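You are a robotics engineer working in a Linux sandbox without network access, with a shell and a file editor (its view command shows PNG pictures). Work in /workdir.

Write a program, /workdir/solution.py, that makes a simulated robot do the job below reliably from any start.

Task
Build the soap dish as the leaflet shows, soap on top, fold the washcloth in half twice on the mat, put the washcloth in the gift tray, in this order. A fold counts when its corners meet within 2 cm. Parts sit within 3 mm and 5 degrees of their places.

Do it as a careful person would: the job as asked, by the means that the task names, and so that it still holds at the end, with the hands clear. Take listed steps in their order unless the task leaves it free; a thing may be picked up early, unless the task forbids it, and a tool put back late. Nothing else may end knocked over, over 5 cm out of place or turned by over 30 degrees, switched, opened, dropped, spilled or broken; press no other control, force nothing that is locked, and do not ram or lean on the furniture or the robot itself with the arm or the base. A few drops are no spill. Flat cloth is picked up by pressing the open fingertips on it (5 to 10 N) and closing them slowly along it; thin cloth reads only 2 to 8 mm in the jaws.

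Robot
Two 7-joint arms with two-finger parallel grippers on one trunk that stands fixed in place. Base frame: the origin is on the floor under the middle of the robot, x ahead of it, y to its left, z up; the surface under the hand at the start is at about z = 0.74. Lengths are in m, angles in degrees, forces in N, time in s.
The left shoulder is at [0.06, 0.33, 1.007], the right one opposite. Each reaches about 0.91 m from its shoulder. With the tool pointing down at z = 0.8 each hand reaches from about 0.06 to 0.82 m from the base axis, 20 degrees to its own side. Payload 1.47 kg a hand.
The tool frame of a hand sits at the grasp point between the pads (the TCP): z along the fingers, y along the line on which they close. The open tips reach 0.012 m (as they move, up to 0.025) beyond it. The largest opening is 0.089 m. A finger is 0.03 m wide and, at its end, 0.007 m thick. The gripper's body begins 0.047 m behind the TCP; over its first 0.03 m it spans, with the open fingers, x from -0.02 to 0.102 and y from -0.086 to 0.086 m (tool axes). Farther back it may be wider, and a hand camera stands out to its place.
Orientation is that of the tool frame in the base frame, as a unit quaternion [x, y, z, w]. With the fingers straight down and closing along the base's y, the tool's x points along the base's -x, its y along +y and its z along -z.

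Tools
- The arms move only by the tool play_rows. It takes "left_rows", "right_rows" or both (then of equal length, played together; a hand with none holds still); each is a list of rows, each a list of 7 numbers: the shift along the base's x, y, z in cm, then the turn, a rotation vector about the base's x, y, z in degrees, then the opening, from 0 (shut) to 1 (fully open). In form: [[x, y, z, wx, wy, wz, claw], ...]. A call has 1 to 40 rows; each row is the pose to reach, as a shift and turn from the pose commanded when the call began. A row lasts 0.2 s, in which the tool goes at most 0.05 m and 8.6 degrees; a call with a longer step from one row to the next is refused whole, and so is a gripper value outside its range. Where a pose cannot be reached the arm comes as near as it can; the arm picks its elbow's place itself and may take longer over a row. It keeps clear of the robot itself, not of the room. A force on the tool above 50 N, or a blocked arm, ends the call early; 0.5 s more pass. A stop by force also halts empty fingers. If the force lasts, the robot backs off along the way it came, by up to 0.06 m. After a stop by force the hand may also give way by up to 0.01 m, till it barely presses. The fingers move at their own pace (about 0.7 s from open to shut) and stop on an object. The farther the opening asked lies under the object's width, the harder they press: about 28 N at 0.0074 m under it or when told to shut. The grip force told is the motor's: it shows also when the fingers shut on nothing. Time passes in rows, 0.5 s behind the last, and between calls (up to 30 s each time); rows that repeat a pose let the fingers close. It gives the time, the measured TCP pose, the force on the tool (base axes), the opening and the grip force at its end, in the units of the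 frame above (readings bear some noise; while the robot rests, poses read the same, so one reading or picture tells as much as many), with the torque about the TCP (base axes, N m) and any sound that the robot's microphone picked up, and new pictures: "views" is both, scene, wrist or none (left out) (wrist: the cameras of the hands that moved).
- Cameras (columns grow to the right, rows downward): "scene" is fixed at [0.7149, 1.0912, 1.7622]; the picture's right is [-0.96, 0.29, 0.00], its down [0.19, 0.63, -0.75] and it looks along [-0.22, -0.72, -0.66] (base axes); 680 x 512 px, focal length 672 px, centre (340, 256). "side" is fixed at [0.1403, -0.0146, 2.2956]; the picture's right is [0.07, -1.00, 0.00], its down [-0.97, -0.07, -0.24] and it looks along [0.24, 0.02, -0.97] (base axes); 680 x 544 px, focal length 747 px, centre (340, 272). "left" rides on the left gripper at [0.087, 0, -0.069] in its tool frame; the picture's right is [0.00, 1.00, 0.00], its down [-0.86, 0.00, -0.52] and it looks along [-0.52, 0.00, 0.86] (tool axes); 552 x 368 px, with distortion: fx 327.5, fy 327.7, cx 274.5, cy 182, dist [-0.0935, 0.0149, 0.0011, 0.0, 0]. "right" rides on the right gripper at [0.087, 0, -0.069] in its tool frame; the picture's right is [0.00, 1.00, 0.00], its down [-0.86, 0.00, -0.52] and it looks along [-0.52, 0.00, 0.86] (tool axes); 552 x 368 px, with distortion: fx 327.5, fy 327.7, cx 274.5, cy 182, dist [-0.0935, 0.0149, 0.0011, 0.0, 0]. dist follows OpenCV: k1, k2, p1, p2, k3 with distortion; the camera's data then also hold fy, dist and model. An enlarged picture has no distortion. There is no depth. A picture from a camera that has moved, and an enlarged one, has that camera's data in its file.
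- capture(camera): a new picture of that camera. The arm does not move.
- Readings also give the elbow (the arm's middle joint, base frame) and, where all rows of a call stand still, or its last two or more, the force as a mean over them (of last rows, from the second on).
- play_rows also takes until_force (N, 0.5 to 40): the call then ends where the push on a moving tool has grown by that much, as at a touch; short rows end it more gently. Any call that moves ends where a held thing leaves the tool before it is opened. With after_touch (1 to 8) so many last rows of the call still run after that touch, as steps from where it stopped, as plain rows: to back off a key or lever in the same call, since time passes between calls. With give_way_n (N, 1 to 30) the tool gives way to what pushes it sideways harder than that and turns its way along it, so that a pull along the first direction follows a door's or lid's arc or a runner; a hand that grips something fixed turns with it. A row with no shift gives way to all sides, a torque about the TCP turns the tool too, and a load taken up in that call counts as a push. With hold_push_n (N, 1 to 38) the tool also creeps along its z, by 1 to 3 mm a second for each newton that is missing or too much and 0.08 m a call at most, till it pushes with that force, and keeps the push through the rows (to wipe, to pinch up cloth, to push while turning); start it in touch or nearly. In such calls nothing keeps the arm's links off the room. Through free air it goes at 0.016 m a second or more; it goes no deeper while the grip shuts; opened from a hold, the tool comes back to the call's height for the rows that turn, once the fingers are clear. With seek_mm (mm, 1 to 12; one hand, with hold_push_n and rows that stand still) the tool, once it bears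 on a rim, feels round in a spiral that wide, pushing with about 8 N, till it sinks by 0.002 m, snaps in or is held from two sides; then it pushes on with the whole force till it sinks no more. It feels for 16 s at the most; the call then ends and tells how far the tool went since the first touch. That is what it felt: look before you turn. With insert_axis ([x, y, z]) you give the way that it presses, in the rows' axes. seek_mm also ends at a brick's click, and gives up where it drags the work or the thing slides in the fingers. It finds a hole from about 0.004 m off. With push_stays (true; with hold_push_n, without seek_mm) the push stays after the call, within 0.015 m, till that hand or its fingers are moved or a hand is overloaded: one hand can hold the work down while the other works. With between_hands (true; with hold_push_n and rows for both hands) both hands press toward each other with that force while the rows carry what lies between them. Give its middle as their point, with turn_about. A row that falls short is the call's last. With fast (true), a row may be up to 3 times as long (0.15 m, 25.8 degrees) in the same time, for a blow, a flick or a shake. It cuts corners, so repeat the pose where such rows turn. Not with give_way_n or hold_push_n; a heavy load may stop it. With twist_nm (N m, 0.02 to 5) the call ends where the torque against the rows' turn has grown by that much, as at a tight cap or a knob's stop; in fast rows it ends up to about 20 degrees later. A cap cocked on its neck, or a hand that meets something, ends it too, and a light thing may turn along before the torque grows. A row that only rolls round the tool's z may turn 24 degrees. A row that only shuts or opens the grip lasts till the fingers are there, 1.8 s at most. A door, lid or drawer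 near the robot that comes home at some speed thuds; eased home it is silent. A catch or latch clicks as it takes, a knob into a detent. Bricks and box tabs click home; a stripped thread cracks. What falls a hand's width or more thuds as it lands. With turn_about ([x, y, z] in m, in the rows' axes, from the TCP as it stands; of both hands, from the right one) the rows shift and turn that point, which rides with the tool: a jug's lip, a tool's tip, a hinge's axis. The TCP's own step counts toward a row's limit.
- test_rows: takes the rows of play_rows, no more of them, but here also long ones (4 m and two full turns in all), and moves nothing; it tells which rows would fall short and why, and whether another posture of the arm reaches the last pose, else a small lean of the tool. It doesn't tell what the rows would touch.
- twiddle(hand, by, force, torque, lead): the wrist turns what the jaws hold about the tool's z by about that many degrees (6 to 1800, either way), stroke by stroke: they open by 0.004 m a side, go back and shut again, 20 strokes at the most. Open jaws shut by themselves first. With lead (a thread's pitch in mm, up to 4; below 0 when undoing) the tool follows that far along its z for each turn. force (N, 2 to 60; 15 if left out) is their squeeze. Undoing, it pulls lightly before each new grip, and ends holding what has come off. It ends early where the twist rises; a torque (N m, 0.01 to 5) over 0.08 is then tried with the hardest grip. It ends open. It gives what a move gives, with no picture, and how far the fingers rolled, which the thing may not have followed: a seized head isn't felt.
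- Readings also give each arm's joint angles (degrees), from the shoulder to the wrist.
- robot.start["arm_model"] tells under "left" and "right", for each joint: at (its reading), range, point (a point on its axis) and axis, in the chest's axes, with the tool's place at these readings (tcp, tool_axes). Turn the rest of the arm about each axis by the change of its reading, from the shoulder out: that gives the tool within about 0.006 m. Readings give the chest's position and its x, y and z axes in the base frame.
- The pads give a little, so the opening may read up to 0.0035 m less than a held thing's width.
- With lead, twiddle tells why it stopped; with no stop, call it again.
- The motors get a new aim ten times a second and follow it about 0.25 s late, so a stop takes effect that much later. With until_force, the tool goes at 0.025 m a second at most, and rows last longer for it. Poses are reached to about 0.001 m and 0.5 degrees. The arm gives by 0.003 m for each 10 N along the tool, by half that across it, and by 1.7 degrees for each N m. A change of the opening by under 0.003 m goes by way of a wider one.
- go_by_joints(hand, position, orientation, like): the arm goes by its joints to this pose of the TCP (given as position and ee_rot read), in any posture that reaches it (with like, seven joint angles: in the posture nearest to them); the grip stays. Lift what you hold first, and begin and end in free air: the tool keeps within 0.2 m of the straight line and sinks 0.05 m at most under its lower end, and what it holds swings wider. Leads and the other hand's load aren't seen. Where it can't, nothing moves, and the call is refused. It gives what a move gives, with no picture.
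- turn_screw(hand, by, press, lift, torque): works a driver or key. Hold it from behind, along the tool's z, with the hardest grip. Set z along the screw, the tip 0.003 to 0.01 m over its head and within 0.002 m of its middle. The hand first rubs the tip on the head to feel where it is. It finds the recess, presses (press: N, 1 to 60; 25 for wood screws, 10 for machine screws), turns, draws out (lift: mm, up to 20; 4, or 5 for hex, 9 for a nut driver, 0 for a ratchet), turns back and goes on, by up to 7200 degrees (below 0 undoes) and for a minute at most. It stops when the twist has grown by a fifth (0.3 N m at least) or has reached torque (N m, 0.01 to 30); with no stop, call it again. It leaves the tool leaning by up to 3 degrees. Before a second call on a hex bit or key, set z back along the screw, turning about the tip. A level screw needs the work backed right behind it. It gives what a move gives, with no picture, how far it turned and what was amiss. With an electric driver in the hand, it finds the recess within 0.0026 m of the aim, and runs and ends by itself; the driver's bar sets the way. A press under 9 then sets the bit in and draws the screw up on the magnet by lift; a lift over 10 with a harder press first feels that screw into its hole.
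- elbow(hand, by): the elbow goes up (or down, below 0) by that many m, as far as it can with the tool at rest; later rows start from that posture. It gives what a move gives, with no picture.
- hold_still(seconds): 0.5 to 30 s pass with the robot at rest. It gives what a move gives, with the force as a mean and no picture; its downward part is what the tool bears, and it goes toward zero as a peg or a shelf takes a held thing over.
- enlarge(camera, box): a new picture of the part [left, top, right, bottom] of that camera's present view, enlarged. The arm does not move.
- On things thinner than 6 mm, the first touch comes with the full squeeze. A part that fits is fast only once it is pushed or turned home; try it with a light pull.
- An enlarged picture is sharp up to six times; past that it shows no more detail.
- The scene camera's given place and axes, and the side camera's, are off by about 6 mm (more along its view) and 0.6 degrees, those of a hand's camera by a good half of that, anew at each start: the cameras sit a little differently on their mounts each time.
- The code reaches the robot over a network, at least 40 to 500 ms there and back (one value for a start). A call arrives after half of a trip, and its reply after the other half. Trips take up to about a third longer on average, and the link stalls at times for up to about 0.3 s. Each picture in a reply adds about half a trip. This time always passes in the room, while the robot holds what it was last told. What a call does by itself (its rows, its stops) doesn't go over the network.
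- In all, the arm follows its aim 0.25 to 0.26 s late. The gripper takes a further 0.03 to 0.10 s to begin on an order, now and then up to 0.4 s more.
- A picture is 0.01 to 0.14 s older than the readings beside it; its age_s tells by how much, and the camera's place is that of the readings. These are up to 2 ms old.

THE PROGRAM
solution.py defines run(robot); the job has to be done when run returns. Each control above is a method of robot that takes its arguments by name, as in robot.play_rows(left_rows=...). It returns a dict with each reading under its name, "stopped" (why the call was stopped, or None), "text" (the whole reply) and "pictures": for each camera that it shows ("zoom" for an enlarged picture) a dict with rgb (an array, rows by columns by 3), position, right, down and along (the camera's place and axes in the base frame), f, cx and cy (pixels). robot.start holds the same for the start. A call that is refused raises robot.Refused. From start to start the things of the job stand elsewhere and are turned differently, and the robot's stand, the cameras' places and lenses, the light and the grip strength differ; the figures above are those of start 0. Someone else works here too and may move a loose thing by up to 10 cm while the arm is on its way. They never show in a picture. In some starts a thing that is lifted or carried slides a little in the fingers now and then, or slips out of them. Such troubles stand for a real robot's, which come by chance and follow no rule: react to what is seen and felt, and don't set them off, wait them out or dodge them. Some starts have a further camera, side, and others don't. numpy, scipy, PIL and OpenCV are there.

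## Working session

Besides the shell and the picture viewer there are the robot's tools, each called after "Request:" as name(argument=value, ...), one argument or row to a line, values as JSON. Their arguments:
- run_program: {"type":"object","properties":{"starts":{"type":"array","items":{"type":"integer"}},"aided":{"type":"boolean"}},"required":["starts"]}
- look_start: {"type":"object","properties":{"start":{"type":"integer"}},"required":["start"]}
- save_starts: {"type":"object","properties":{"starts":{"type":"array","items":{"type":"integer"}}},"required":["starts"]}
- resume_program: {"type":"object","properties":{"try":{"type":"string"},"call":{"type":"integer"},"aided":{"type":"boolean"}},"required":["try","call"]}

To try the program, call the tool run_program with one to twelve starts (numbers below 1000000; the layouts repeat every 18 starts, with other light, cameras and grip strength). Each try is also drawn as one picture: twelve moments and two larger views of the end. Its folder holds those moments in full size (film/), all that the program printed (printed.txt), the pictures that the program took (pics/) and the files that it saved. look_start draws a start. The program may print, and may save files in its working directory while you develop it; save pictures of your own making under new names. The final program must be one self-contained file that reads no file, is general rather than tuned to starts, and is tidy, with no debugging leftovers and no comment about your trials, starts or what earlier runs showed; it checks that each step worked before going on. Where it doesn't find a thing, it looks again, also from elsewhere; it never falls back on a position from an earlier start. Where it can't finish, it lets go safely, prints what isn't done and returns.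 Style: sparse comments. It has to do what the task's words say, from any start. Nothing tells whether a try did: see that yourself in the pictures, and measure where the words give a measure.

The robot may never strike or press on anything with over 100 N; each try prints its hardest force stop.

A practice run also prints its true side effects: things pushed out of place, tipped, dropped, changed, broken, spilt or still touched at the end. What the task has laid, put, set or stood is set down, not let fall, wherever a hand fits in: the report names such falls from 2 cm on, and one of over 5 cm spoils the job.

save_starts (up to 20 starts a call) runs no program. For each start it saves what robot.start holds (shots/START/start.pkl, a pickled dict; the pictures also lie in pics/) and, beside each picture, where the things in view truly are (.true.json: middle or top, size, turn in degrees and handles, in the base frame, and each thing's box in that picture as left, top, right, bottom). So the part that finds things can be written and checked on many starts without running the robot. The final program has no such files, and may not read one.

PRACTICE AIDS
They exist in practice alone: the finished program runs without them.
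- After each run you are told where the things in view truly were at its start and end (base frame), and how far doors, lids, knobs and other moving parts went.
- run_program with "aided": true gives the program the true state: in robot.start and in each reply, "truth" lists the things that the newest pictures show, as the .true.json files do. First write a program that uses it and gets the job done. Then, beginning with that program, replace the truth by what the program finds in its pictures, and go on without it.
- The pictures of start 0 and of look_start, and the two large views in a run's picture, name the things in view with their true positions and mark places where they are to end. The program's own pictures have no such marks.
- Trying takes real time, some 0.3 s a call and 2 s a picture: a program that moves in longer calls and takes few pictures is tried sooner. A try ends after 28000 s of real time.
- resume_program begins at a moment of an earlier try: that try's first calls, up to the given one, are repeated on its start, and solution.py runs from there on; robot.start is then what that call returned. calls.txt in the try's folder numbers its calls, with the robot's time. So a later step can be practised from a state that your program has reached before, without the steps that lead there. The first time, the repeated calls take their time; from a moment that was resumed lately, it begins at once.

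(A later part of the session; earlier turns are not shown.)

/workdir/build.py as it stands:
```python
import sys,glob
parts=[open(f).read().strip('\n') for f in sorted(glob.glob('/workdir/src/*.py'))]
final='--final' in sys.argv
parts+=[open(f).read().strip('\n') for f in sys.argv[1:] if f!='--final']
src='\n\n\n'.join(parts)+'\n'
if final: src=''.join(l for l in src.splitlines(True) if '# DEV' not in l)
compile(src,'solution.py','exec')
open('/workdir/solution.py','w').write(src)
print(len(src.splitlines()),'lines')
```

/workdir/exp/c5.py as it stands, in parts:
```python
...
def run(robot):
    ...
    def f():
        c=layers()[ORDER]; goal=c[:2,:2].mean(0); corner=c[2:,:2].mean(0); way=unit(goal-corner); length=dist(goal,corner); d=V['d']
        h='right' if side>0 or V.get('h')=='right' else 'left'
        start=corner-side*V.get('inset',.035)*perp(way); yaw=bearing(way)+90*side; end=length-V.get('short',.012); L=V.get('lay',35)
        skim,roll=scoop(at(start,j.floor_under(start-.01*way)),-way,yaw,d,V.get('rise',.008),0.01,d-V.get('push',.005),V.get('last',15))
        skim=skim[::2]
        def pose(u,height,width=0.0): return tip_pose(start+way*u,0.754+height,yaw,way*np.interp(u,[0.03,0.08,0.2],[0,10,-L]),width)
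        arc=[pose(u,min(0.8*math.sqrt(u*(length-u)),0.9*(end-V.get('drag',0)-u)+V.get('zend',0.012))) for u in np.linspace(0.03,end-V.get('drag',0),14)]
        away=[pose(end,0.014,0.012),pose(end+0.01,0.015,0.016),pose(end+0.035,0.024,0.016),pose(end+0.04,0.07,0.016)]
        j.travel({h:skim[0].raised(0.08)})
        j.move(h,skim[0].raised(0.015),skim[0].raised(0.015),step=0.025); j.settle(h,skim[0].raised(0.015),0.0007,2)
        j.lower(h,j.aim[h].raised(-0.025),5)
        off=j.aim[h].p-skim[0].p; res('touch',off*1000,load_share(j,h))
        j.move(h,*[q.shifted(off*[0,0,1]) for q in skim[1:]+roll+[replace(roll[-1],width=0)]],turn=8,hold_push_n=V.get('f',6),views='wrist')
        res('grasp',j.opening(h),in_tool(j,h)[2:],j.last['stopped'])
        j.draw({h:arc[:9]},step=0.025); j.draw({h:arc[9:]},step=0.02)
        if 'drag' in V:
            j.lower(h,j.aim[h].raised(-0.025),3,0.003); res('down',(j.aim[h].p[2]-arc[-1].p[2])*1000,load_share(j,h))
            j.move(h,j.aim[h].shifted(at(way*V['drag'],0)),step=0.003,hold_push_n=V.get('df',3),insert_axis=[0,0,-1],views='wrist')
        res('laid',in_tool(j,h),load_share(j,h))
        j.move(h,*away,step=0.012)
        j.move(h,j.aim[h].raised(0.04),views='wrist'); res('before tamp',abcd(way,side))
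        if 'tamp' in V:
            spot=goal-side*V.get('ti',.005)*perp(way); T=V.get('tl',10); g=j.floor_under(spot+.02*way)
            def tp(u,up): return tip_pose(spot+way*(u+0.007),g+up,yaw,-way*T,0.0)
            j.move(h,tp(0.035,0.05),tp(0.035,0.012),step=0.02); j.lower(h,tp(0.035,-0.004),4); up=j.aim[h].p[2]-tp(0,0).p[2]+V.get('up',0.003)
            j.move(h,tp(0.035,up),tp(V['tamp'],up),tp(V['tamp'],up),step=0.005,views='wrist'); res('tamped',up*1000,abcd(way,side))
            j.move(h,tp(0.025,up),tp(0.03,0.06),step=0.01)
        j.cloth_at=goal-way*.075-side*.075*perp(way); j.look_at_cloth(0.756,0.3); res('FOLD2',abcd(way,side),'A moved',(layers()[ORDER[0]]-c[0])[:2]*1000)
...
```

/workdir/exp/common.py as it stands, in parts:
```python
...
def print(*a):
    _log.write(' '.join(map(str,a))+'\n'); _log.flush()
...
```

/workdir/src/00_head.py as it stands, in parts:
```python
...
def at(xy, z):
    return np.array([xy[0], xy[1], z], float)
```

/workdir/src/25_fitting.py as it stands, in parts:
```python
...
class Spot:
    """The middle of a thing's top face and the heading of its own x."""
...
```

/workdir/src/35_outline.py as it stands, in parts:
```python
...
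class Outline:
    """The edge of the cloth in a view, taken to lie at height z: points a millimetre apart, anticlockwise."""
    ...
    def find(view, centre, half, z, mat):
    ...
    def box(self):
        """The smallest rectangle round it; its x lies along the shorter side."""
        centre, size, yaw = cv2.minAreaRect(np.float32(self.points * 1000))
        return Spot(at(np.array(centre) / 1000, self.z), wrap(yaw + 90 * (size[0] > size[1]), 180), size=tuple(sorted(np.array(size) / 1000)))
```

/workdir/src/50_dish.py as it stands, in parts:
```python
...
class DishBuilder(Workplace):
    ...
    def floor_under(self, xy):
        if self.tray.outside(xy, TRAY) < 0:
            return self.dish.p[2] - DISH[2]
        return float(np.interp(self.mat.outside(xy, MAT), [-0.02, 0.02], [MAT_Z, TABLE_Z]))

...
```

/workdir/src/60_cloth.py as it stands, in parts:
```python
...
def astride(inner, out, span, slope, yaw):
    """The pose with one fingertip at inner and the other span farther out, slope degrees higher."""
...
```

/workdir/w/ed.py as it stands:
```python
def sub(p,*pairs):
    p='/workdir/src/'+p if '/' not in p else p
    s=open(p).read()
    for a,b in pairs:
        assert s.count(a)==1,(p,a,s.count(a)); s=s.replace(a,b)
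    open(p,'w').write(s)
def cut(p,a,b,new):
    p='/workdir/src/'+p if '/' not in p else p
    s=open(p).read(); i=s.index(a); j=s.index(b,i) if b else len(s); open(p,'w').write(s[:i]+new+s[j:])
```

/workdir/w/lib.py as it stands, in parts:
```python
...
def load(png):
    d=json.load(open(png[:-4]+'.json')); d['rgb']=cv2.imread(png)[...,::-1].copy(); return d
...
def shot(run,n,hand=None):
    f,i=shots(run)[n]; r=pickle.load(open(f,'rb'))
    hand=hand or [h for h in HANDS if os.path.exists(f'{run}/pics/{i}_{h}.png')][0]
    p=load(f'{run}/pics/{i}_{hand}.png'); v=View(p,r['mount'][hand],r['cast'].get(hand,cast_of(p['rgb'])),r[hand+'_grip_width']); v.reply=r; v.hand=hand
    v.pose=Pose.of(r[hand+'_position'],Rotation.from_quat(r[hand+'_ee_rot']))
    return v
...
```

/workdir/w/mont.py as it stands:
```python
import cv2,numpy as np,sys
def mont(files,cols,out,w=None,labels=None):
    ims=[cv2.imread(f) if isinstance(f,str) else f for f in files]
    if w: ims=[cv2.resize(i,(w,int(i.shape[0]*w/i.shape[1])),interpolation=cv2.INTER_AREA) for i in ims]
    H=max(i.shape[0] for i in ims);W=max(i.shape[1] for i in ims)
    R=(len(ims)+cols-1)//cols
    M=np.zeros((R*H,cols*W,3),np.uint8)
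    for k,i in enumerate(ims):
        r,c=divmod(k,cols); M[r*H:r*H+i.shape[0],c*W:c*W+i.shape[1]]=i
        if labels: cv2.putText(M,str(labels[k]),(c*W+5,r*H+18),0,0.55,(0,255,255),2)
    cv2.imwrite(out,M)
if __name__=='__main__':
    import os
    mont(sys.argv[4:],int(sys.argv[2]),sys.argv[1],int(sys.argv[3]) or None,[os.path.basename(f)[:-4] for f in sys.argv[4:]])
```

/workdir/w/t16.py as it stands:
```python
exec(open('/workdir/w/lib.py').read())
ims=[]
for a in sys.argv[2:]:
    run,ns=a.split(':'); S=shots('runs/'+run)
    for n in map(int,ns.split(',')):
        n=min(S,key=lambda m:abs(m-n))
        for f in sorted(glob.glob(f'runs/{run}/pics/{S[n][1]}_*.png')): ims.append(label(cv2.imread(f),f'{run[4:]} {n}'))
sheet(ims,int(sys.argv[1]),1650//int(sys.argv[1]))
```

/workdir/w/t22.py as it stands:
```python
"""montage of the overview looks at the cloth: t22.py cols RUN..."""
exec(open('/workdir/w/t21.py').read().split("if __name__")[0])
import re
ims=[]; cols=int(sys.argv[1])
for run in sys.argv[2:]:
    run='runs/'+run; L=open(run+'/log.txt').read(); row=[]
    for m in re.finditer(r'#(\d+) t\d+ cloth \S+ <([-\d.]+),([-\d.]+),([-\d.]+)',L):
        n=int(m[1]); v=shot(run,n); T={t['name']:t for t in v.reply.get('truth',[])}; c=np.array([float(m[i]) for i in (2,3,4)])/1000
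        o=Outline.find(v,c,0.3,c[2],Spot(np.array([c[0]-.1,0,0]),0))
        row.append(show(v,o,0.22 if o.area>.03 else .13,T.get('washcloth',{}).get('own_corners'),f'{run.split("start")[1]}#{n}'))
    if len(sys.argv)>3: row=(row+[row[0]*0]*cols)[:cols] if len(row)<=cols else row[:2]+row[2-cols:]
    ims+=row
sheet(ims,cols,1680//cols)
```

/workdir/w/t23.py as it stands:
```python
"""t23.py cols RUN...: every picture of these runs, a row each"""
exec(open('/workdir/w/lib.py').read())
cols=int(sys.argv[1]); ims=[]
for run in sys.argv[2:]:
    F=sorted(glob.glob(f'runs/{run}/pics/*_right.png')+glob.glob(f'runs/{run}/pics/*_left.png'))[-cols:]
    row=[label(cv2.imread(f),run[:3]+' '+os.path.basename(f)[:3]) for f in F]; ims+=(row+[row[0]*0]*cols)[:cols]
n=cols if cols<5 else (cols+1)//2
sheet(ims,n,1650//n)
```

```bash
cd /workdir; cat w/results.txt; grep -h -A8 "CRASH\|FAILED" runs/04[45]*/log.txt
```

```text
044 == dict(d=.02,short=.005,drag=.01)
044 touch [0.3001 0.578 0.1874] [[0 -0 1] 0.02]
044 grasp 0.0044 [[-32 7 7] [-28 12 20]] None
044 down -8.079 [[-1 -1 3] -0.13]
044 laid [[-32 -12 33] [-34 -16 22] [-35 -2 7] [-27 6 12]] [[0 -3 3] -0.13]
044 before tamp ABCD[3, 0, 1, 2] along [0, 11, 12, -1] across [0, 2, 6, 2] z [5, 11, 18, 28] xy 14 top 0.769
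044 FOLD2 ABCD[3, 0, 1, 2] along [0, 11, 12, -1] across [0, 2, 6, 2] z [5, 11, 18, 28] xy 14 top 0.769 A moved [0 1]
045 == dict(d=.02,short=.005,drag=.018,inset=.03)
045 touch [-0.3 -0.539 0.08769] [[-0 -0 1] 0]
045 grasp 0.0046 [[-29 4 9] [-25 3 28]] None
045 down -6.879 [[-0 -0 4] -0.09]
045 laid [[-26 -12 33] [-29 -19 19] [-29 -3 9] [-26 3 25]] [[0 -2 3] -0.12]
045 before tamp ABCD[3, 0, 1, 2] along [0, 16, 18, 4] across [0, 1, 4, 0] z [5, 10, 16, 25] xy 18 top 0.771
045 FOLD2 ABCD[3, 0, 1, 2] along [0, 16, 18, 4] across [0, 1, 4, 0] z [5, 10, 16, 25] xy 18 top 0.771 A moved [1 3]
```

```bash
cd /workdir && grep -h -A1 -E " ends |FOLD1| place | square | taut |pinched" runs/031_start{2,4,5}/log.txt runs/030_start6/log.txt | grep -v "^--" | cut -c1-330 | grep -v "corner <\|elbow\|pair"
```

```text
#161 t357 pinched [[P<508.7,366.6,768.1 y-69.1 l0.4,-0.2> 0.0032]]
#171 t384 pinched [[P<350.4,112.6,767.7 y-101.9 l0.4,-0.4> 0.0053] [P<466.0,-115.3,769.9 y158.9 l0.8,0.6> 0.003]]
#173 t390 taut 0.1265 [[0.5 -3.4 0.2] [-0.2 2.1 -1]] [0.0048 0.003]
#183 t415 square [0.297 0.3 0.293 0.293]
#183 t415 FLAT
#183 t415 place <491.8,-40.9,742.0 y0.0 s0.00> 1 2.776e-18
#184 t419 ends {left:[<399.3,107.7,745.0 y132.3 s1.00> <702.6,94.1,745.0 y30.9 s0.78>] right:[<401.5,-187.3,745.0 y-135.4 s1.00> <699.3,-185.3,745.0 y-40.5 s0.97>]} 
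   TRUE [[402, 108, 747], [405, -189, 747], [693, -185, 756], [692, 99, 759]] open 1.0 top 0.759 d01 297 d23 284 d02 413 d13 407 d03 290 d12 288
#189 t434 pinched [[P<551.1,80.6,770.5 y-92.8 l0.6,-0.3> 0.0081] [P<551.2,-167.0,770.2 y89.8 l0.3,-0.0> 0.0044]]
#196 t454 FOLD1 ABCD[3, 0, 1, 2] along [0, 5, -291, -294] across [0, 2, 3, 1] z [5, 13, 13, 5] xy 299 top 0.756
#288 t544 pinched [[P<511.7,418.8,769.6 y-72.9 l0.5,0.2> 0.0037]]
#301 t579 pinched [[P<359.7,178.2,767.9 y-101.1 l0.6,-0.2> 0.0044] [P<476.4,-52.5,770.3 y158.7 l0.6,0.3> 0.0086]]
#303 t585 taut 0.1318 [[-0.4 -2.3 -0.9] [0 2.1 -0.5]] [0.0044 0.0032]
#311 t605 cloth 1.013 <544.4,23.9,745.0 y-89.6 s0.00> [0.302 0.3088] [<699.2,-125.9,745.0 y-45.0 s0.87> <695.8,170.1,745.0 y42.9 s1.00> <397.9,174.3,745.0 y131.9 s1.00> <401.0,-128.2,745.0 y-132.7 s0.99>] 
#311 t605 square [0.298 0.303 0.298 0.296]
#311 t605 FLAT
#311 t605 place <492.0,20.3,742.0 y0.0 s0.00> 1 0.002
#312 t608 ends {left:[<394.8,171.1,745.0 y135.6 s1.00> <699.6,162.6,745.0 y33.7 s0.99>] right:[<399.8,-126.0,745.0 y-133.5 s1.00> <702.4,-117.1,745.0 y-32.9 s0.84>]} 
   TRUE [[399, 172, 748], [403, -127, 748], [691, -119, 761], [692, 166, 754]] open 1.0 top 0.761 d01 299 d23 285 d02 412 d13 412 d03 293 d12 288
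#317 t622 pinched [[P<548.4,146.1,770.5 y-91.5 l0.0,0.0> 0.0084] [P<548.7,-100.6,770.6 y91.6 l0.3,0.0> 0.008]]
#324 t640 FOLD1 ABCD[3, 0, 1, 2] along [0, 5, -292, -294] across [0, 2, 1, -2] z [9, 16, 13, 5] xy 299 top 0.756
#324 t640 CRASH Traceback (most recent call last):
#191 t395 pinched [[P<690.8,350.4,767.9 y-64.5 l0.1,-0.2> 0.0024]]
#195 t407 cloth 0.779 <708.0,110.7,745.0 y20.2 s0.00> [0.294 0.3052] [<782.4,54.2,745.0 y-28.4 s0.23> <816.3,131.3,745.0 y-19.2 s0.02> <832.9,180.3,745.0 y-5.2 s0.54> <793.2,304.9,745.0 y67.8 s0.94> <520.5,194.1,745.0 y160.0 s1.00> <625.4,-83.3,745.0 y-108.5 s0.94>] 
#203 t433 pinched [[P<541.6,188.0,767.7 y-110.0 l1.0,-0.6> 0.0043] [P<635.5,-61.0,770.4 y159.5 l0.2,0.5> 0.008]]
#205 t440 taut 0.1405 [[-1.2 -2.5 -0.3] [-0.3 2.2 0.3]] [0.0043 0.0023]
#214 t463 cloth 0.98 <699.8,-8.2,745.0 y89.8 s0.00> [0.2988 0.3039] [<851.3,-158.9,745.0 y-51.3 s0.94> <850.1,134.0,745.0 y37.2 s1.00> <550.7,141.8,745.0 y134.9 s0.76> <555.8,-157.6,745.0 y-131.4 s1.00>] 
#214 t463 square [0.299 0.299 0.295 0.293]
#214 t463 FLAT
#214 t463 place <602.7,-39.9,742.0 y0.0 s0.00> -1 0.399
#215 t468 ends {left:[<553.4,140.3,745.0 y132.2 s0.98> <853.1,126.2,745.0 y26.4 s0.68>] right:[<554.5,-154.3,745.0 y-132.9 s1.00> <856.8,-154.6,745.0 y-42.9 s1.00>]} 
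   TRUE [[555, 142, 747], [557, -157, 749], [849, -157, 755], [844, 129, 762]] open 0.99 top 0.762 d01 299 d23 286 d02 419 d13 405 d03 289 d12 292
#223 t487 pinched [[P<703.3,112.9,770.5 y-92.6 l0.1,0.2> 0.0077] [P<705.2,-135.6,770.5 y89.8 l0.0,0.0> 0.0087]]
#229 t506 cloth 0.486 <606.0,-33.8,749.0 y-0.4 s0.00> [0.1542 0.3006] [<680.7,-183.1,749.0 y-50.0 s1.00> <684.0,108.8,749.0 y40.5 s1.00> <536.3,116.6,749.0 y134.2 s1.00> <537.0,-184.0,749.0 y-133.0 s1.00>] 
#229 t506 FOLD1 ABCD[2, 1, 0, 3] along [0, -5, -302, -297] across [0, 2, 1, 1] z [5, 16, 13, 5] xy 302 top 0.765
#7 t329 pinched [[P<543.7,381.0,772.0 y-111.6 l0.4,0.0> 0.0064]]
#11 t340 cloth 0.655 <566.8,97.1,745.0 y-50.9 s0.00> [0.2405 0.3027] [<540.2,-81.1,745.0 y-67.0 s0.51> <699.0,89.8,745.0 y-36.4 s0.51> <607.2,285.0,745.0 y86.4 s1.00> <390.0,106.5,745.0 y170.2 s0.69> <513.7,-78.1,745.0 y-120.2 s0.45>] 
#16 t356 pinched [[P<606.2,267.8,767.9 y175.6 l0.3,-0.4> 0.0029] [P<407.3,104.0,767.9 y80.1 l0.8,-0.2> 0.0068]]
#18 t363 taut 0.1316 [[0.7 -3.2 -0.8] [0.9 2.8 0.2]] [0.0024 0.0032]
#25 t382 cloth 1.033 <589.3,15.4,745.0 y88.4 s0.00> [0.2991 0.3054] [<736.9,-134.3,745.0 y-45.5 s1.00> <746.4,151.1,745.0 y38.3 s0.98> <454.7,169.1,745.0 y126.3 s1.00> <437.6,-129.8,745.0 y-133.8 s1.00>] 
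#25 t382 square [0.292 0.299 0.299 0.286]
#25 t382 FLAT
#26 t385 ends {left:[<453.2,168.0,745.0 y128.3 s1.00> <748.4,149.7,745.0 y36.6 s0.97>] right:[<438.8,-127.0,745.0 y-134.4 s1.00> <739.7,-128.6,745.0 y-38.1 s1.00>]} 
   TRUE [[743, 149, 750], [455, 167, 747], [441, -129, 747], [734, -132, 753]] open 0.98 top 0.753 d01 289 d23 293 d02 410 d13 409 d03 281 d12 296
#31 t399 pinched [[P<600.4,138.0,768.4 y-93.6 l0.3,-0.2> 0.0063] [P<590.0,-106.7,770.6 y89.8 l0.2,-0.0> 0.0076]]
#38 t418 FOLD1
```

```bash
cd /workdir
python3 - <<'E'
exec(open('/workdir/w/ed.py').read())
sub('/workdir/exp/c5.py',("        skim=skim[::2]\n","""        skim=skim[::2]
        if 'draw' in V:
            skim=[astride(at(start+way*(d-V['draw']*t),j.floor_under(start-.01*way)+V.get('rise',.008)),-way,d+0.01,-3,yaw) for t in np.linspace(1,0,6)]+skim
"""))
E
python3 build.py exp/dev.py exp/c1.py exp/c5.py; cat > w/queue.txt <<'E'
dict(d=.022,draw=.01,short=.005,drag=.008)
dict(d=.022,draw=.01,short=.005,drag=.008,h='right')
dict(d=.023,draw=.013,short=.005,h='right')
E
: > w/results.txt; python3 w/t16.py 2 031_start4:311,324
```

```text
1921 lines
```

Request:
resume_program(
  try="031_start2",
  call=196,
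  aided=true,
)

```text
start 2: the program ran to its end; ended at 492 s after 16 calls; force stops 0; side effects: none; picture: runs/046_start2/film.png
truly, at the start (base frame, m): slat middle [0.511, 0.125, 0.75], turned 133.0 degrees; slat middle [0.521, 0.418, 0.748], turned 93.0 degrees; slat middle [0.445, 0.423, 0.748], turned 177.0 degrees; slat middle [0.546, -0.077, 0.75], turned 88.0 degrees; slat middle [0.41, 0.087, 0.75], turned 124.0 degrees; slat middle [0.669, -0.067, 0.75], turned 178.0 degrees; orange soap middle [0.467, -0.383, 0.757], turned -94.0 degrees; washcloth middle [0.618, 0.338, 0.759], its own corners [[0.63, 0.34, 0.743], [0.686, 0.237, 0.743], [0.498, 0.367, 0.743], [0.647, 0.488, 0.744]], 37% lying open; mat top [0.562, -0.04, 0.742], turned 90.0 degrees; gift tray inside top [0.467, -0.383, 0.744], turned 94.0 degrees; gift tray middle [0.531, -0.379, 0.752], turned -86.0 degrees; soap dish middle [0.632, -0.372, 0.752], turned -86.0 degrees
truly, at the end (base frame, m): slat middle [0.629, -0.311, 0.761], turned -87.0 degrees; slat middle [0.63, -0.336, 0.761], turned -87.0 degrees; slat middle [0.631, -0.362, 0.761], turned 93.0 degrees; orange soap middle [0.632, -0.376, 0.783], turned -87.0 degrees; washcloth middle [0.492, 0.04, 0.754], its own corners [[0.428, 0.119, 0.752], [0.422, 0.117, 0.758], [0.425, 0.108, 0.767], [0.429, 0.106, 0.745]], 27% lying open; mat top [0.562, -0.04, 0.742], turned 90.0 degrees; gift tray inside top [0.467, -0.384, 0.744], turned 94.0 degrees; gift tray middle [0.531, -0.379, 0.752], turned -86.0 degrees; soap dish middle [0.632, -0.375, 0.752], turned -87.0 degrees; brown soap bar middle [0.18, -0.769, 1.139], turned 89.0 degrees; brown soap bar middle [0.116, -0.759, 1.139],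 turned 93.0 degrees; leaflet middle [0.873, -0.01, 0.873], turned -97.0 degrees
```

Request:
resume_program(
  try="031_start5",
  call=229,
  aided=true,
)

```text
start 5: the program ran to its end; ended at 540 s after 14 calls; force stops 0; side effects: none; picture: runs/047_start5/film.png
truly, at the start (base frame, m): slat middle [0.549, 0.333, 0.748], turned -30.0 degrees; slat middle [0.603, 0.409, 0.748], turned 98.0 degrees; slat middle [0.59, 0.093, 0.75], turned 67.0 degrees; slat middle [0.697, 0.184, 0.748], turned -82.0 degrees; slat middle [0.7, 0.006, 0.75], turned -164.0 degrees; slat middle [0.589, -0.109, 0.75], turned 158.0 degrees; orange soap middle [0.666, -0.334, 0.758], turned -161.0 degrees; washcloth middle [0.805, 0.324, 0.757], its own corners [[0.824, 0.32, 0.743], [0.865, 0.211, 0.743], [0.677, 0.343, 0.743], [0.857, 0.486, 0.744]], 42% lying open; mat top [0.712, -0.04, 0.742], turned 90.0 degrees; gift tray inside top [0.666, -0.334, 0.745], turned 27.0 degrees
truly, at the end (base frame, m): slat middle [0.711, -0.498, 0.762], turned -153.0 degrees; slat middle [0.688, -0.51, 0.762], turned 27.0 degrees; slat middle [0.758, -0.474, 0.762], turned 27.0 degrees; slat middle [0.734, -0.486, 0.762], turned -153.0 degrees; slat middle [0.804, -0.451, 0.762], turned -153.0 degrees; slat middle [0.78, -0.462, 0.762], turned 27.0 degrees; orange soap middle [0.746, -0.48, 0.783], turned -153.0 degrees; washcloth middle [0.603, -0.11, 0.754], its own corners [[0.539, -0.189, 0.758], [0.537, -0.188, 0.752], [0.539, -0.19, 0.745], [0.537, -0.169, 0.769]], 26% lying open; mat top [0.712, -0.04, 0.742], turned 90.0 degrees; gift tray inside top [0.667, -0.334, 0.745], turned 27.0 degrees; brown soap bar middle [0.266, -0.759, 1.139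], turned 93.0 degrees; brown soap bar middle [0.202, -0.772, 1.139], turned 90.0 degrees; gift tray middle [0.696, -0.391, 0.753], turned -153.0 degrees; soap dish middle [0.746, -0.48, 0.752], turned -153.0 degrees
```

Request:
resume_program(
  try="031_start5",
  call=229,
  aided=true,
)

```text
start 5: the program ran to its end; ended at 538 s after 13 calls; force stops 0; side effects: none; picture: runs/048_start5/film.png
truly, at the start (base frame, m): slat middle [0.549, 0.333, 0.748], turned -30.0 degrees; slat middle [0.603, 0.409, 0.748], turned 98.0 degrees; slat middle [0.59, 0.093, 0.75], turned 67.0 degrees; slat middle [0.697, 0.184, 0.748], turned -82.0 degrees; slat middle [0.7, 0.006, 0.75], turned -164.0 degrees; slat middle [0.589, -0.109, 0.75], turned 158.0 degrees; orange soap middle [0.666, -0.334, 0.758], turned -161.0 degrees; washcloth middle [0.805, 0.324, 0.757], its own corners [[0.824, 0.32, 0.743], [0.865, 0.211, 0.743], [0.677, 0.343, 0.743], [0.857, 0.486, 0.744]], 42% lying open; mat top [0.712, -0.04, 0.742], turned 90.0 degrees; gift tray inside top [0.666, -0.334, 0.745], turned 27.0 degrees
truly, at the end (base frame, m): slat middle [0.711, -0.498, 0.762], turned -153.0 degrees; slat middle [0.688, -0.51, 0.762], turned 27.0 degrees; slat middle [0.758, -0.474, 0.762], turned 27.0 degrees; slat middle [0.734, -0.486, 0.762], turned -153.0 degrees; slat middle [0.804, -0.451, 0.762], turned -153.0 degrees; slat middle [0.78, -0.462, 0.762], turned 27.0 degrees; orange soap middle [0.746, -0.48, 0.783], turned -153.0 degrees; washcloth middle [0.603, -0.111, 0.754], its own corners [[0.54, -0.196, 0.758], [0.537, -0.184, 0.751], [0.54, -0.186, 0.745], [0.539, -0.179, 0.767]], 26% lying open; mat top [0.712, -0.04, 0.742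], turned 90.0 degrees; gift tray inside top [0.667, -0.334, 0.745], turned 27.0 degrees; brown soap bar middle [0.202, -0.772, 1.139], turned 90.0 degrees; gift tray middle [0.696, -0.391, 0.753], turned -153.0 degrees; soap dish middle [0.746, -0.48, 0.752], turned -153.0 degrees
```

```bash
cd /workdir; cat w/results.txt; grep -h -A8 "CRASH\|FAILED" runs/04[678]*/log.txt
```

```text
046 == dict(d=.022,draw=.01,short=.005,drag=.008)
046 touch [0.118 -0.02401 -0.6324] [[-1 -0 3] 0.07]
046 grasp 0.0045 [[-33 6 12] [-31 10 22]] None
046 down -9.179 [[-1 -1 4] -0.08]
046 laid [[-32 -13 32] [-34 -15 22] [-35 -4 14] [-32 7 15]] [[0 -3 3] -0.16]
046 before tamp ABCD[3, 0, 1, 2] along [0, 13, 11, 2] across [0, 1, 7, 4] z [5, 12, 18, 27] xy 13 top 0.769
046 FOLD2 ABCD[3, 0, 1, 2] along [0, 13, 11, 2] across [0, 1, 7, 4] z [5, 12, 18, 27] xy 13 top 0.769 A moved [0 0]
047 == dict(d=.022,draw=.01,short=.005,drag=.008,h='right')
047 touch [-0.4 1.143 -0.2471] [[-0 -0 3] -0.07]
047 grasp 0.0159 [[-34 -9 17] [-34 -7 24]] None
047 down -8.979 [[0 1 2] 0.05]
047 laid [[-34 16 28] [-37 11 23] [-34 4 17] [-36 -13 20]] [[-1 2 3] 0.1]
047 before tamp ABCD[2, 1, 0, 3] along [0, -2, -1, -21] across [0, 2, 0, 2] z [5, 12, 18, 29] xy 21 top 0.773
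047 FOLD2 ABCD[2, 1, 0, 3] along [0, -2, -1, -21] across [0, 2, 0, 2] z [5, 12, 18, 29] xy 21 top 0.773 A moved [-1 -4]
048 == dict(d=.023,draw=.013,short=.005,h='right')
048 touch [-1 1.247 -0.1471] [[-1 -0 2] -0.01]
048 grasp 0.0181 [[-33 -9 17] [-34 -8 23]] None
048 laid [[-34 12 36] [-36 2 29] [-32 -237 199] [-33 -232 202]] [[0 1 0] -0]
048 before tamp ABCD[2, 1, 0, 3] along [0, -2, 10, -7] across [0, 3, 0, 1] z [5, 11, 18, 27] xy 17 top 0.773
048 FOLD2 ABCD[2, 1, 0, 3] along [0, -2, 10, -7] across [0, 3, 0, 1] z [5, 11, 18, 27] xy 17 top 0.773 A moved [0 0]
```

View /workdir/w/a.png

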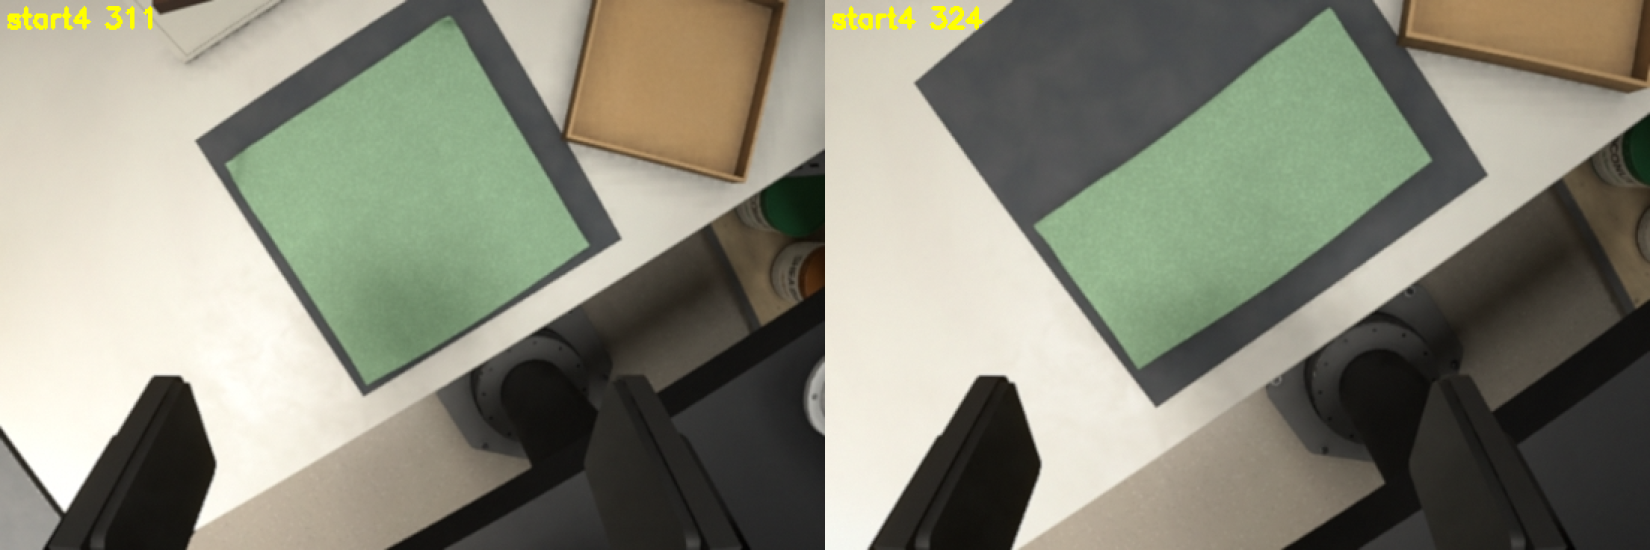

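```bash
cd /workdir && python3 - <<'E'
exec(open('/workdir/w/lib.py').read())
for f in sorted(glob.glob('runs/047_start5/r*.pkl'))[:2]:
    r=pickle.load(open(f,'rb')); t=r['text']; print(f,t[:700].replace('\n',' | '),'\n',r['right_grip_width'],r['right_gripper_force'],r['right_force'])
v=shot('runs/031_start4',324); o=Outline.find(v,[.49,.02],0.4,0.749,Spot(np.array([.562,0.02,0]),0)); print(o.whole,o.box(),o.corners)
E
cat runs/047_start5/calls.txt | tail -14; grep -A8 CRASH runs/031_start4/log.txt | tail -9;  python3 w/t23.py 4 047_start5
```

```text
runs/047_start5/r006.pkl time_s: 520.2 | left_position: [0.3792, 0.3803, 1.0018] | left_ee_rot: [0.996, 0.089, 0.0, 0.002] | left_force: [-0.6, 0.5, 0.1] | left_ft_torque: [0.01, 0.01, -0.02] | left_grip_width: 0.0889 | left_gripper_force: 0.0 | left_joint angles: [-8.3, -30.2, -0.7, 139.2, -0.2, 71.0, 1.3] | left_elbow: [-0.0431, 0.315, 1.2876] | right_position: [0.5735, 0.1097, 0.7698] | right_ee_rot: [0.99, 0.0, 0.001, 0.143] | right_force: [0.5, 3.6, 4.8] | right_ft_torque: [0.09, 0.01, 0.01] | right_grip_width: 0.0159 | right_gripper_force: 0.8 | right_joint angles: [42.5, 77.3, 10.0, 25.5, -21.2, 89.7, 48.2] | right_elbow: [0.2735, -0.1221, 1.023] | right hand out of reach, approached as far as the arm can: row 10 (row 10: the arm is stretched 
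 0.0159 0.8 [0.5, 3.6, 4.8]
runs/047_start5/r010.pkl time_s: 529.9 | left_position: [0.3792, 0.3803, 1.0018] | left_ee_rot: [0.996, 0.089, 0.0, 0.002] | left_force: [0.2, 0.1, 0.2] | left_ft_torque: [-0.02, 0.01, 0.01] | left_grip_width: 0.0889 | left_gripper_force: 0.0 | left_joint angles: [-8.3, -30.2, -0.7, 139.2, -0.2, 71.0, 1.3] | left_elbow: [-0.0431, 0.315, 1.2876] | right_position: [0.5742, -0.1923, 0.7771] | right_ee_rot: [0.955, -0.001, -0.001, -0.297] | right_force: [-0.8, 1.9, 2.8] | right_ft_torque: [0.1, -0.03, 0.06] | right_grip_width: 0.003 | right_gripper_force: 28.2 | right_joint angles: [-23.6, 33.0, 30.3, 116.5, 31.8, 37.2, -23.5] | right_elbow: [0.2533, -0.3856, 1.2296] | right joints allow a turn about the tool's z of: [210.0, -210.0] | chest position: [-0. 
 0.003 28.2 [-0.8, 1.9, 2.8]
True Spot(p=array([0.49763245, 0.0223022 , 0.749     ]), yaw=-0.1186370849609375, score=0.0, size=(np.float64(0.15666636657714844), np.float64(0.30444137573242186))) [Spot(p=array([0.57651948, 0.17272236, 0.749     ]), yaw=45.64677282433192, score=0.9780904418766537, size=None), Spot(p=array([0.42492503, 0.17497433, 0.749     ]), yaw=132.4923600111419, score=1.0, size=None), Spot(p=array([ 0.42598753, -0.1291929 ,  0.749     ]), yaw=-134.05091529317295, score=1.0, size=None)]
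230 509.3 s play_rows
231 512.5 s play_rows
232 514.1 s play_rows
233 515.1 s play_rows
234 517.4 s play_rows
235 520.2 s play_rows
236 523.9 s play_rows
237 526.8 s play_rows
238 528.5 s play_rows
239 529.9 s play_rows
240 532.6 s play_rows
241 533.8 s play_rows
242 536.4 s play_rows
243 539.4 s play_rows
#324 t640 CRASH Traceback (most recent call last):
  File "solution.py", line 1860, in guarded
    try: f()
         ~^^
  File "solution.py", line 1867, in f
    j.build_dish(); note('DISH DONE'); save_state(j); cloth_stage(j)
                                                      ~~~~~~~~~~~^^^
  File "solution.py", line 1857, in cloth_stage
    j.second_fold(j.four_corners(o,place.yaw),side); o=j.look_at_cloth(0.756,0.32); note('FOLD2',abcd(e,side))
```

View /workdir/w/a.png

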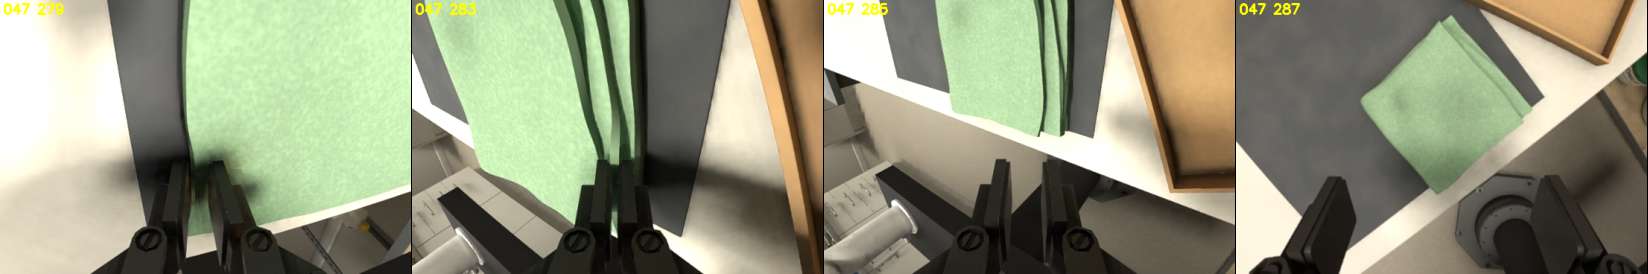

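```bash
cd /workdir && cat > w/queue.txt <<'E'
dict(d=.022,draw=.01,short=.005,drag=.008)
dict(d=.023,draw=.013,short=.005)
E
: > w/results.txt
```

```text
(no output)
```

Request:
resume_program(
  try="031_start5",
  call=229,
  aided=true,
)

```text
start 5: the program ran to its end; ended at 521 s after 6 calls; force stops 0; side effects: washcloth is still touched; picture: runs/049_start5/film.png
truly, at the start (base frame, m): slat middle [0.549, 0.333, 0.748], turned -30.0 degrees; slat middle [0.603, 0.409, 0.748], turned 98.0 degrees; slat middle [0.59, 0.093, 0.75], turned 67.0 degrees; slat middle [0.697, 0.184, 0.748], turned -82.0 degrees; slat middle [0.7, 0.006, 0.75], turned -164.0 degrees; slat middle [0.589, -0.109, 0.75], turned 158.0 degrees; orange soap middle [0.666, -0.334, 0.758], turned -161.0 degrees; washcloth middle [0.805, 0.324, 0.757], its own corners [[0.824, 0.32, 0.743], [0.865, 0.211, 0.743], [0.677, 0.343, 0.743], [0.857, 0.486, 0.744]], 42% lying open; mat top [0.712, -0.04, 0.742], turned 90.0 degrees; gift tray inside top [0.666, -0.334, 0.745], turned 27.0 degrees
truly, at the end (base frame, m): slat middle [0.711, -0.498, 0.762], turned -153.0 degrees; slat middle [0.688, -0.51, 0.762], turned 27.0 degrees; slat middle [0.758, -0.474, 0.762], turned 27.0 degrees; slat middle [0.734, -0.486, 0.762], turned -153.0 degrees; slat middle [0.804, -0.451, 0.762], turned -153.0 degrees; slat middle [0.78, -0.462, 0.762], turned 27.0 degrees; orange soap middle [0.746, -0.48, 0.783], turned -153.0 degrees; washcloth middle [0.597, -0.069, 0.775], its own corners [[0.536, -0.055, 0.876], [0.536, -0.179, 0.756], [0.539, -0.184, 0.745], [0.554, -0.03, 0.863]], 32% lying open; mat top [0.712, -0.04, 0.742], turned 90.0 degrees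; gift tray inside top [0.667, -0.334, 0.745], turned 27.0 degrees; gift tray middle [0.696, -0.391, 0.753], turned -153.0 degrees; brown soap bar middle [0.202, -0.772, 1.139], turned 90.0 degrees; soap dish middle [0.746, -0.48, 0.752], turned -153.0 degrees
```

Request:
resume_program(
  try="031_start5",
  call=229,
  aided=true,
)

```text
start 5: the program ran to its end; ended at 522 s after 6 calls; force stops 0; side effects: washcloth is still touched; picture: runs/050_start5/film.png
truly, at the start (base frame, m): slat middle [0.549, 0.333, 0.748], turned -30.0 degrees; slat middle [0.603, 0.409, 0.748], turned 98.0 degrees; slat middle [0.59, 0.093, 0.75], turned 67.0 degrees; slat middle [0.697, 0.184, 0.748], turned -82.0 degrees; slat middle [0.7, 0.006, 0.75], turned -164.0 degrees; slat middle [0.589, -0.109, 0.75], turned 158.0 degrees; orange soap middle [0.666, -0.334, 0.758], turned -161.0 degrees; washcloth middle [0.805, 0.324, 0.757], its own corners [[0.824, 0.32, 0.743], [0.865, 0.211, 0.743], [0.677, 0.343, 0.743], [0.857, 0.486, 0.744]], 42% lying open; mat top [0.712, -0.04, 0.742], turned 90.0 degrees; gift tray inside top [0.666, -0.334, 0.745], turned 27.0 degrees
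truly, at the end (base frame, m): slat middle [0.711, -0.498, 0.762], turned -153.0 degrees; slat middle [0.688, -0.51, 0.762], turned 27.0 degrees; slat middle [0.758, -0.474, 0.762], turned 27.0 degrees; slat middle [0.734, -0.486, 0.762], turned -153.0 degrees; slat middle [0.804, -0.451, 0.762], turned -153.0 degrees; slat middle [0.78, -0.462, 0.762], turned 27.0 degrees; orange soap middle [0.746, -0.48, 0.783], turned -153.0 degrees; washcloth middle [0.602, -0.07, 0.776], its own corners [[0.536, -0.055, 0.876], [0.536, -0.179, 0.756], [0.539, -0.184, 0.745], [0.536, -0.047, 0.87]], 30% lying open; mat top [0.712, -0.04, 0.742], turned 90.0 degrees; gift tray inside top [0.667, -0.334, 0.745], turned 27.0 degrees; gift tray middle [0.696, -0.391, 0.753], turned -153.0 degrees; brown soap bar middle [0.202, -0.772, 1.139], turned 90.0 degrees; soap dish middle [0.746, -0.48, 0.752], turned -153.0 degrees
```

```bash
cd /workdir; cat w/results.txt; grep -h -A8 "CRASH\|FAILED" runs/0{49,50}*/log.txt; python3 w/t22.py 4 031_start3 031_start9 031_start11 031_start14; for s in 3 9 11 14; do sed -n '/DISH DONE/,$p' runs/031_start$s/log.txt | grep -v "^   TRUE\|VARIANT\|elbow" | cut -c1-200 | grep -v " cloth [01]"; done
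```

```text
049 == dict(d=.022,draw=.01,short=.005,drag=.008)
049 touch [-0.1 0.1426 -0.1471] [[-0 0 3] -0.05]
049 grasp 0.0042 [[-27 -14 17] [-25 -15 36]] None
050 == dict(d=.023,draw=.013,short=.005)
050 touch [0.8 -0.9528 -0.3471] [[-1 0 4] -0.01]
050 grasp 0.0043 [[-31 -7 13] [-31 -11 22]] None
#6 t521 FAILED an arm was held up with the washcloth
--
#6 t522 FAILED an arm was held up with the washcloth
#154 t337 DISH DONE
#156 t343 pair [1.3 None None]
#157 t346 corner <660.3,329.3,745.0 y-166.3 s0.99> <659.9,331.6,745.0 y-166.4 s1.00>
#162 t357 pinched [[P<676.2,337.8,770.5 y-76.5 l0.1,-0.1> 0.0075]]
#166 t370 pair [1.851 {left:<522.1,70.9,745.0 y137.6 s1.00> right:<537.5,-200.4,745.0 y-147.9 s0.77>} {left:1 right:-1}]
#167 t373 corner <522.1,70.9,745.0 y137.6 s1.00> <521.2,70.3,745.0 y138.9 s1.00>
#167 t373 corner <537.5,-200.4,745.0 y-147.9 s0.77> <545.2,-205.2,745.0 y-120.8 s0.51>
#177 t397 pinched [[P<536.4,56.6,770.1 y-131.5 l0.6,-0.6> 0.0075] [P<555.1,-188.3,770.3 y149.1 l0.3,0.2> 0.0067]]
#178 t398 STOP stopped in row 3 (left hand): the held thing left the tool; the commanded pose is now the measured one
#178 t398 FAILED the washcloth slipped out of the fingers
#167 t370 DISH DONE
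#169 t375 pair [1.3 None None]
#170 t378 corner <568.4,432.0,745.0 y-170.7 s1.00> <567.8,432.8,745.0 y-171.0 s1.00>
#173 t390 pinched [[P<583.7,437.2,771.0 y-81.4 l0.7,-0.3> 0.0069]]
#174 t393 STOP stopped in row 10 (left hand): the held thing left the tool; the commanded pose is now the measured one
#174 t393 FAILED the washcloth slipped out of the fingers
#134 t304 DISH DONE
#136 t309 pair [1.3 None None]
#137 t313 corner <568.8,262.1,745.0 y-150.2 s0.94> <568.4,264.2,745.0 y-150.0 s1.00>
#140 t320 pinched [[P<583.2,272.7,770.2 y-60.1 l0.6,0.2> 0]]
#140 t320 FAILED the washcloth slipped out of the fingers
#124 t257 DISH DONE
#126 t262 pair [1.537 {left:<611.7,181.6,745.0 y72.8 s1.00> right:<486.0,42.8,745.0 y-156.3 s0.94>} {left:1 right:-1}]
#127 t266 corner <611.7,181.6,745.0 y72.8 s1.00> <611.7,182.0,745.0 y73.1 s1.00>
#127 t266 corner <486.0,42.8,745.0 y-156.3 s0.94> <485.1,43.0,745.0 y-156.3 s1.00>
#131 t275 pinched [[P<607.0,170.7,770.3 y163.0 l0.5,-0.4> 0.0003] [P<502.4,52.4,768.2 y113.6 l0.5,0.1> 0.0034]]
#131 t275 FAILED the washcloth slipped out of the fingers
```

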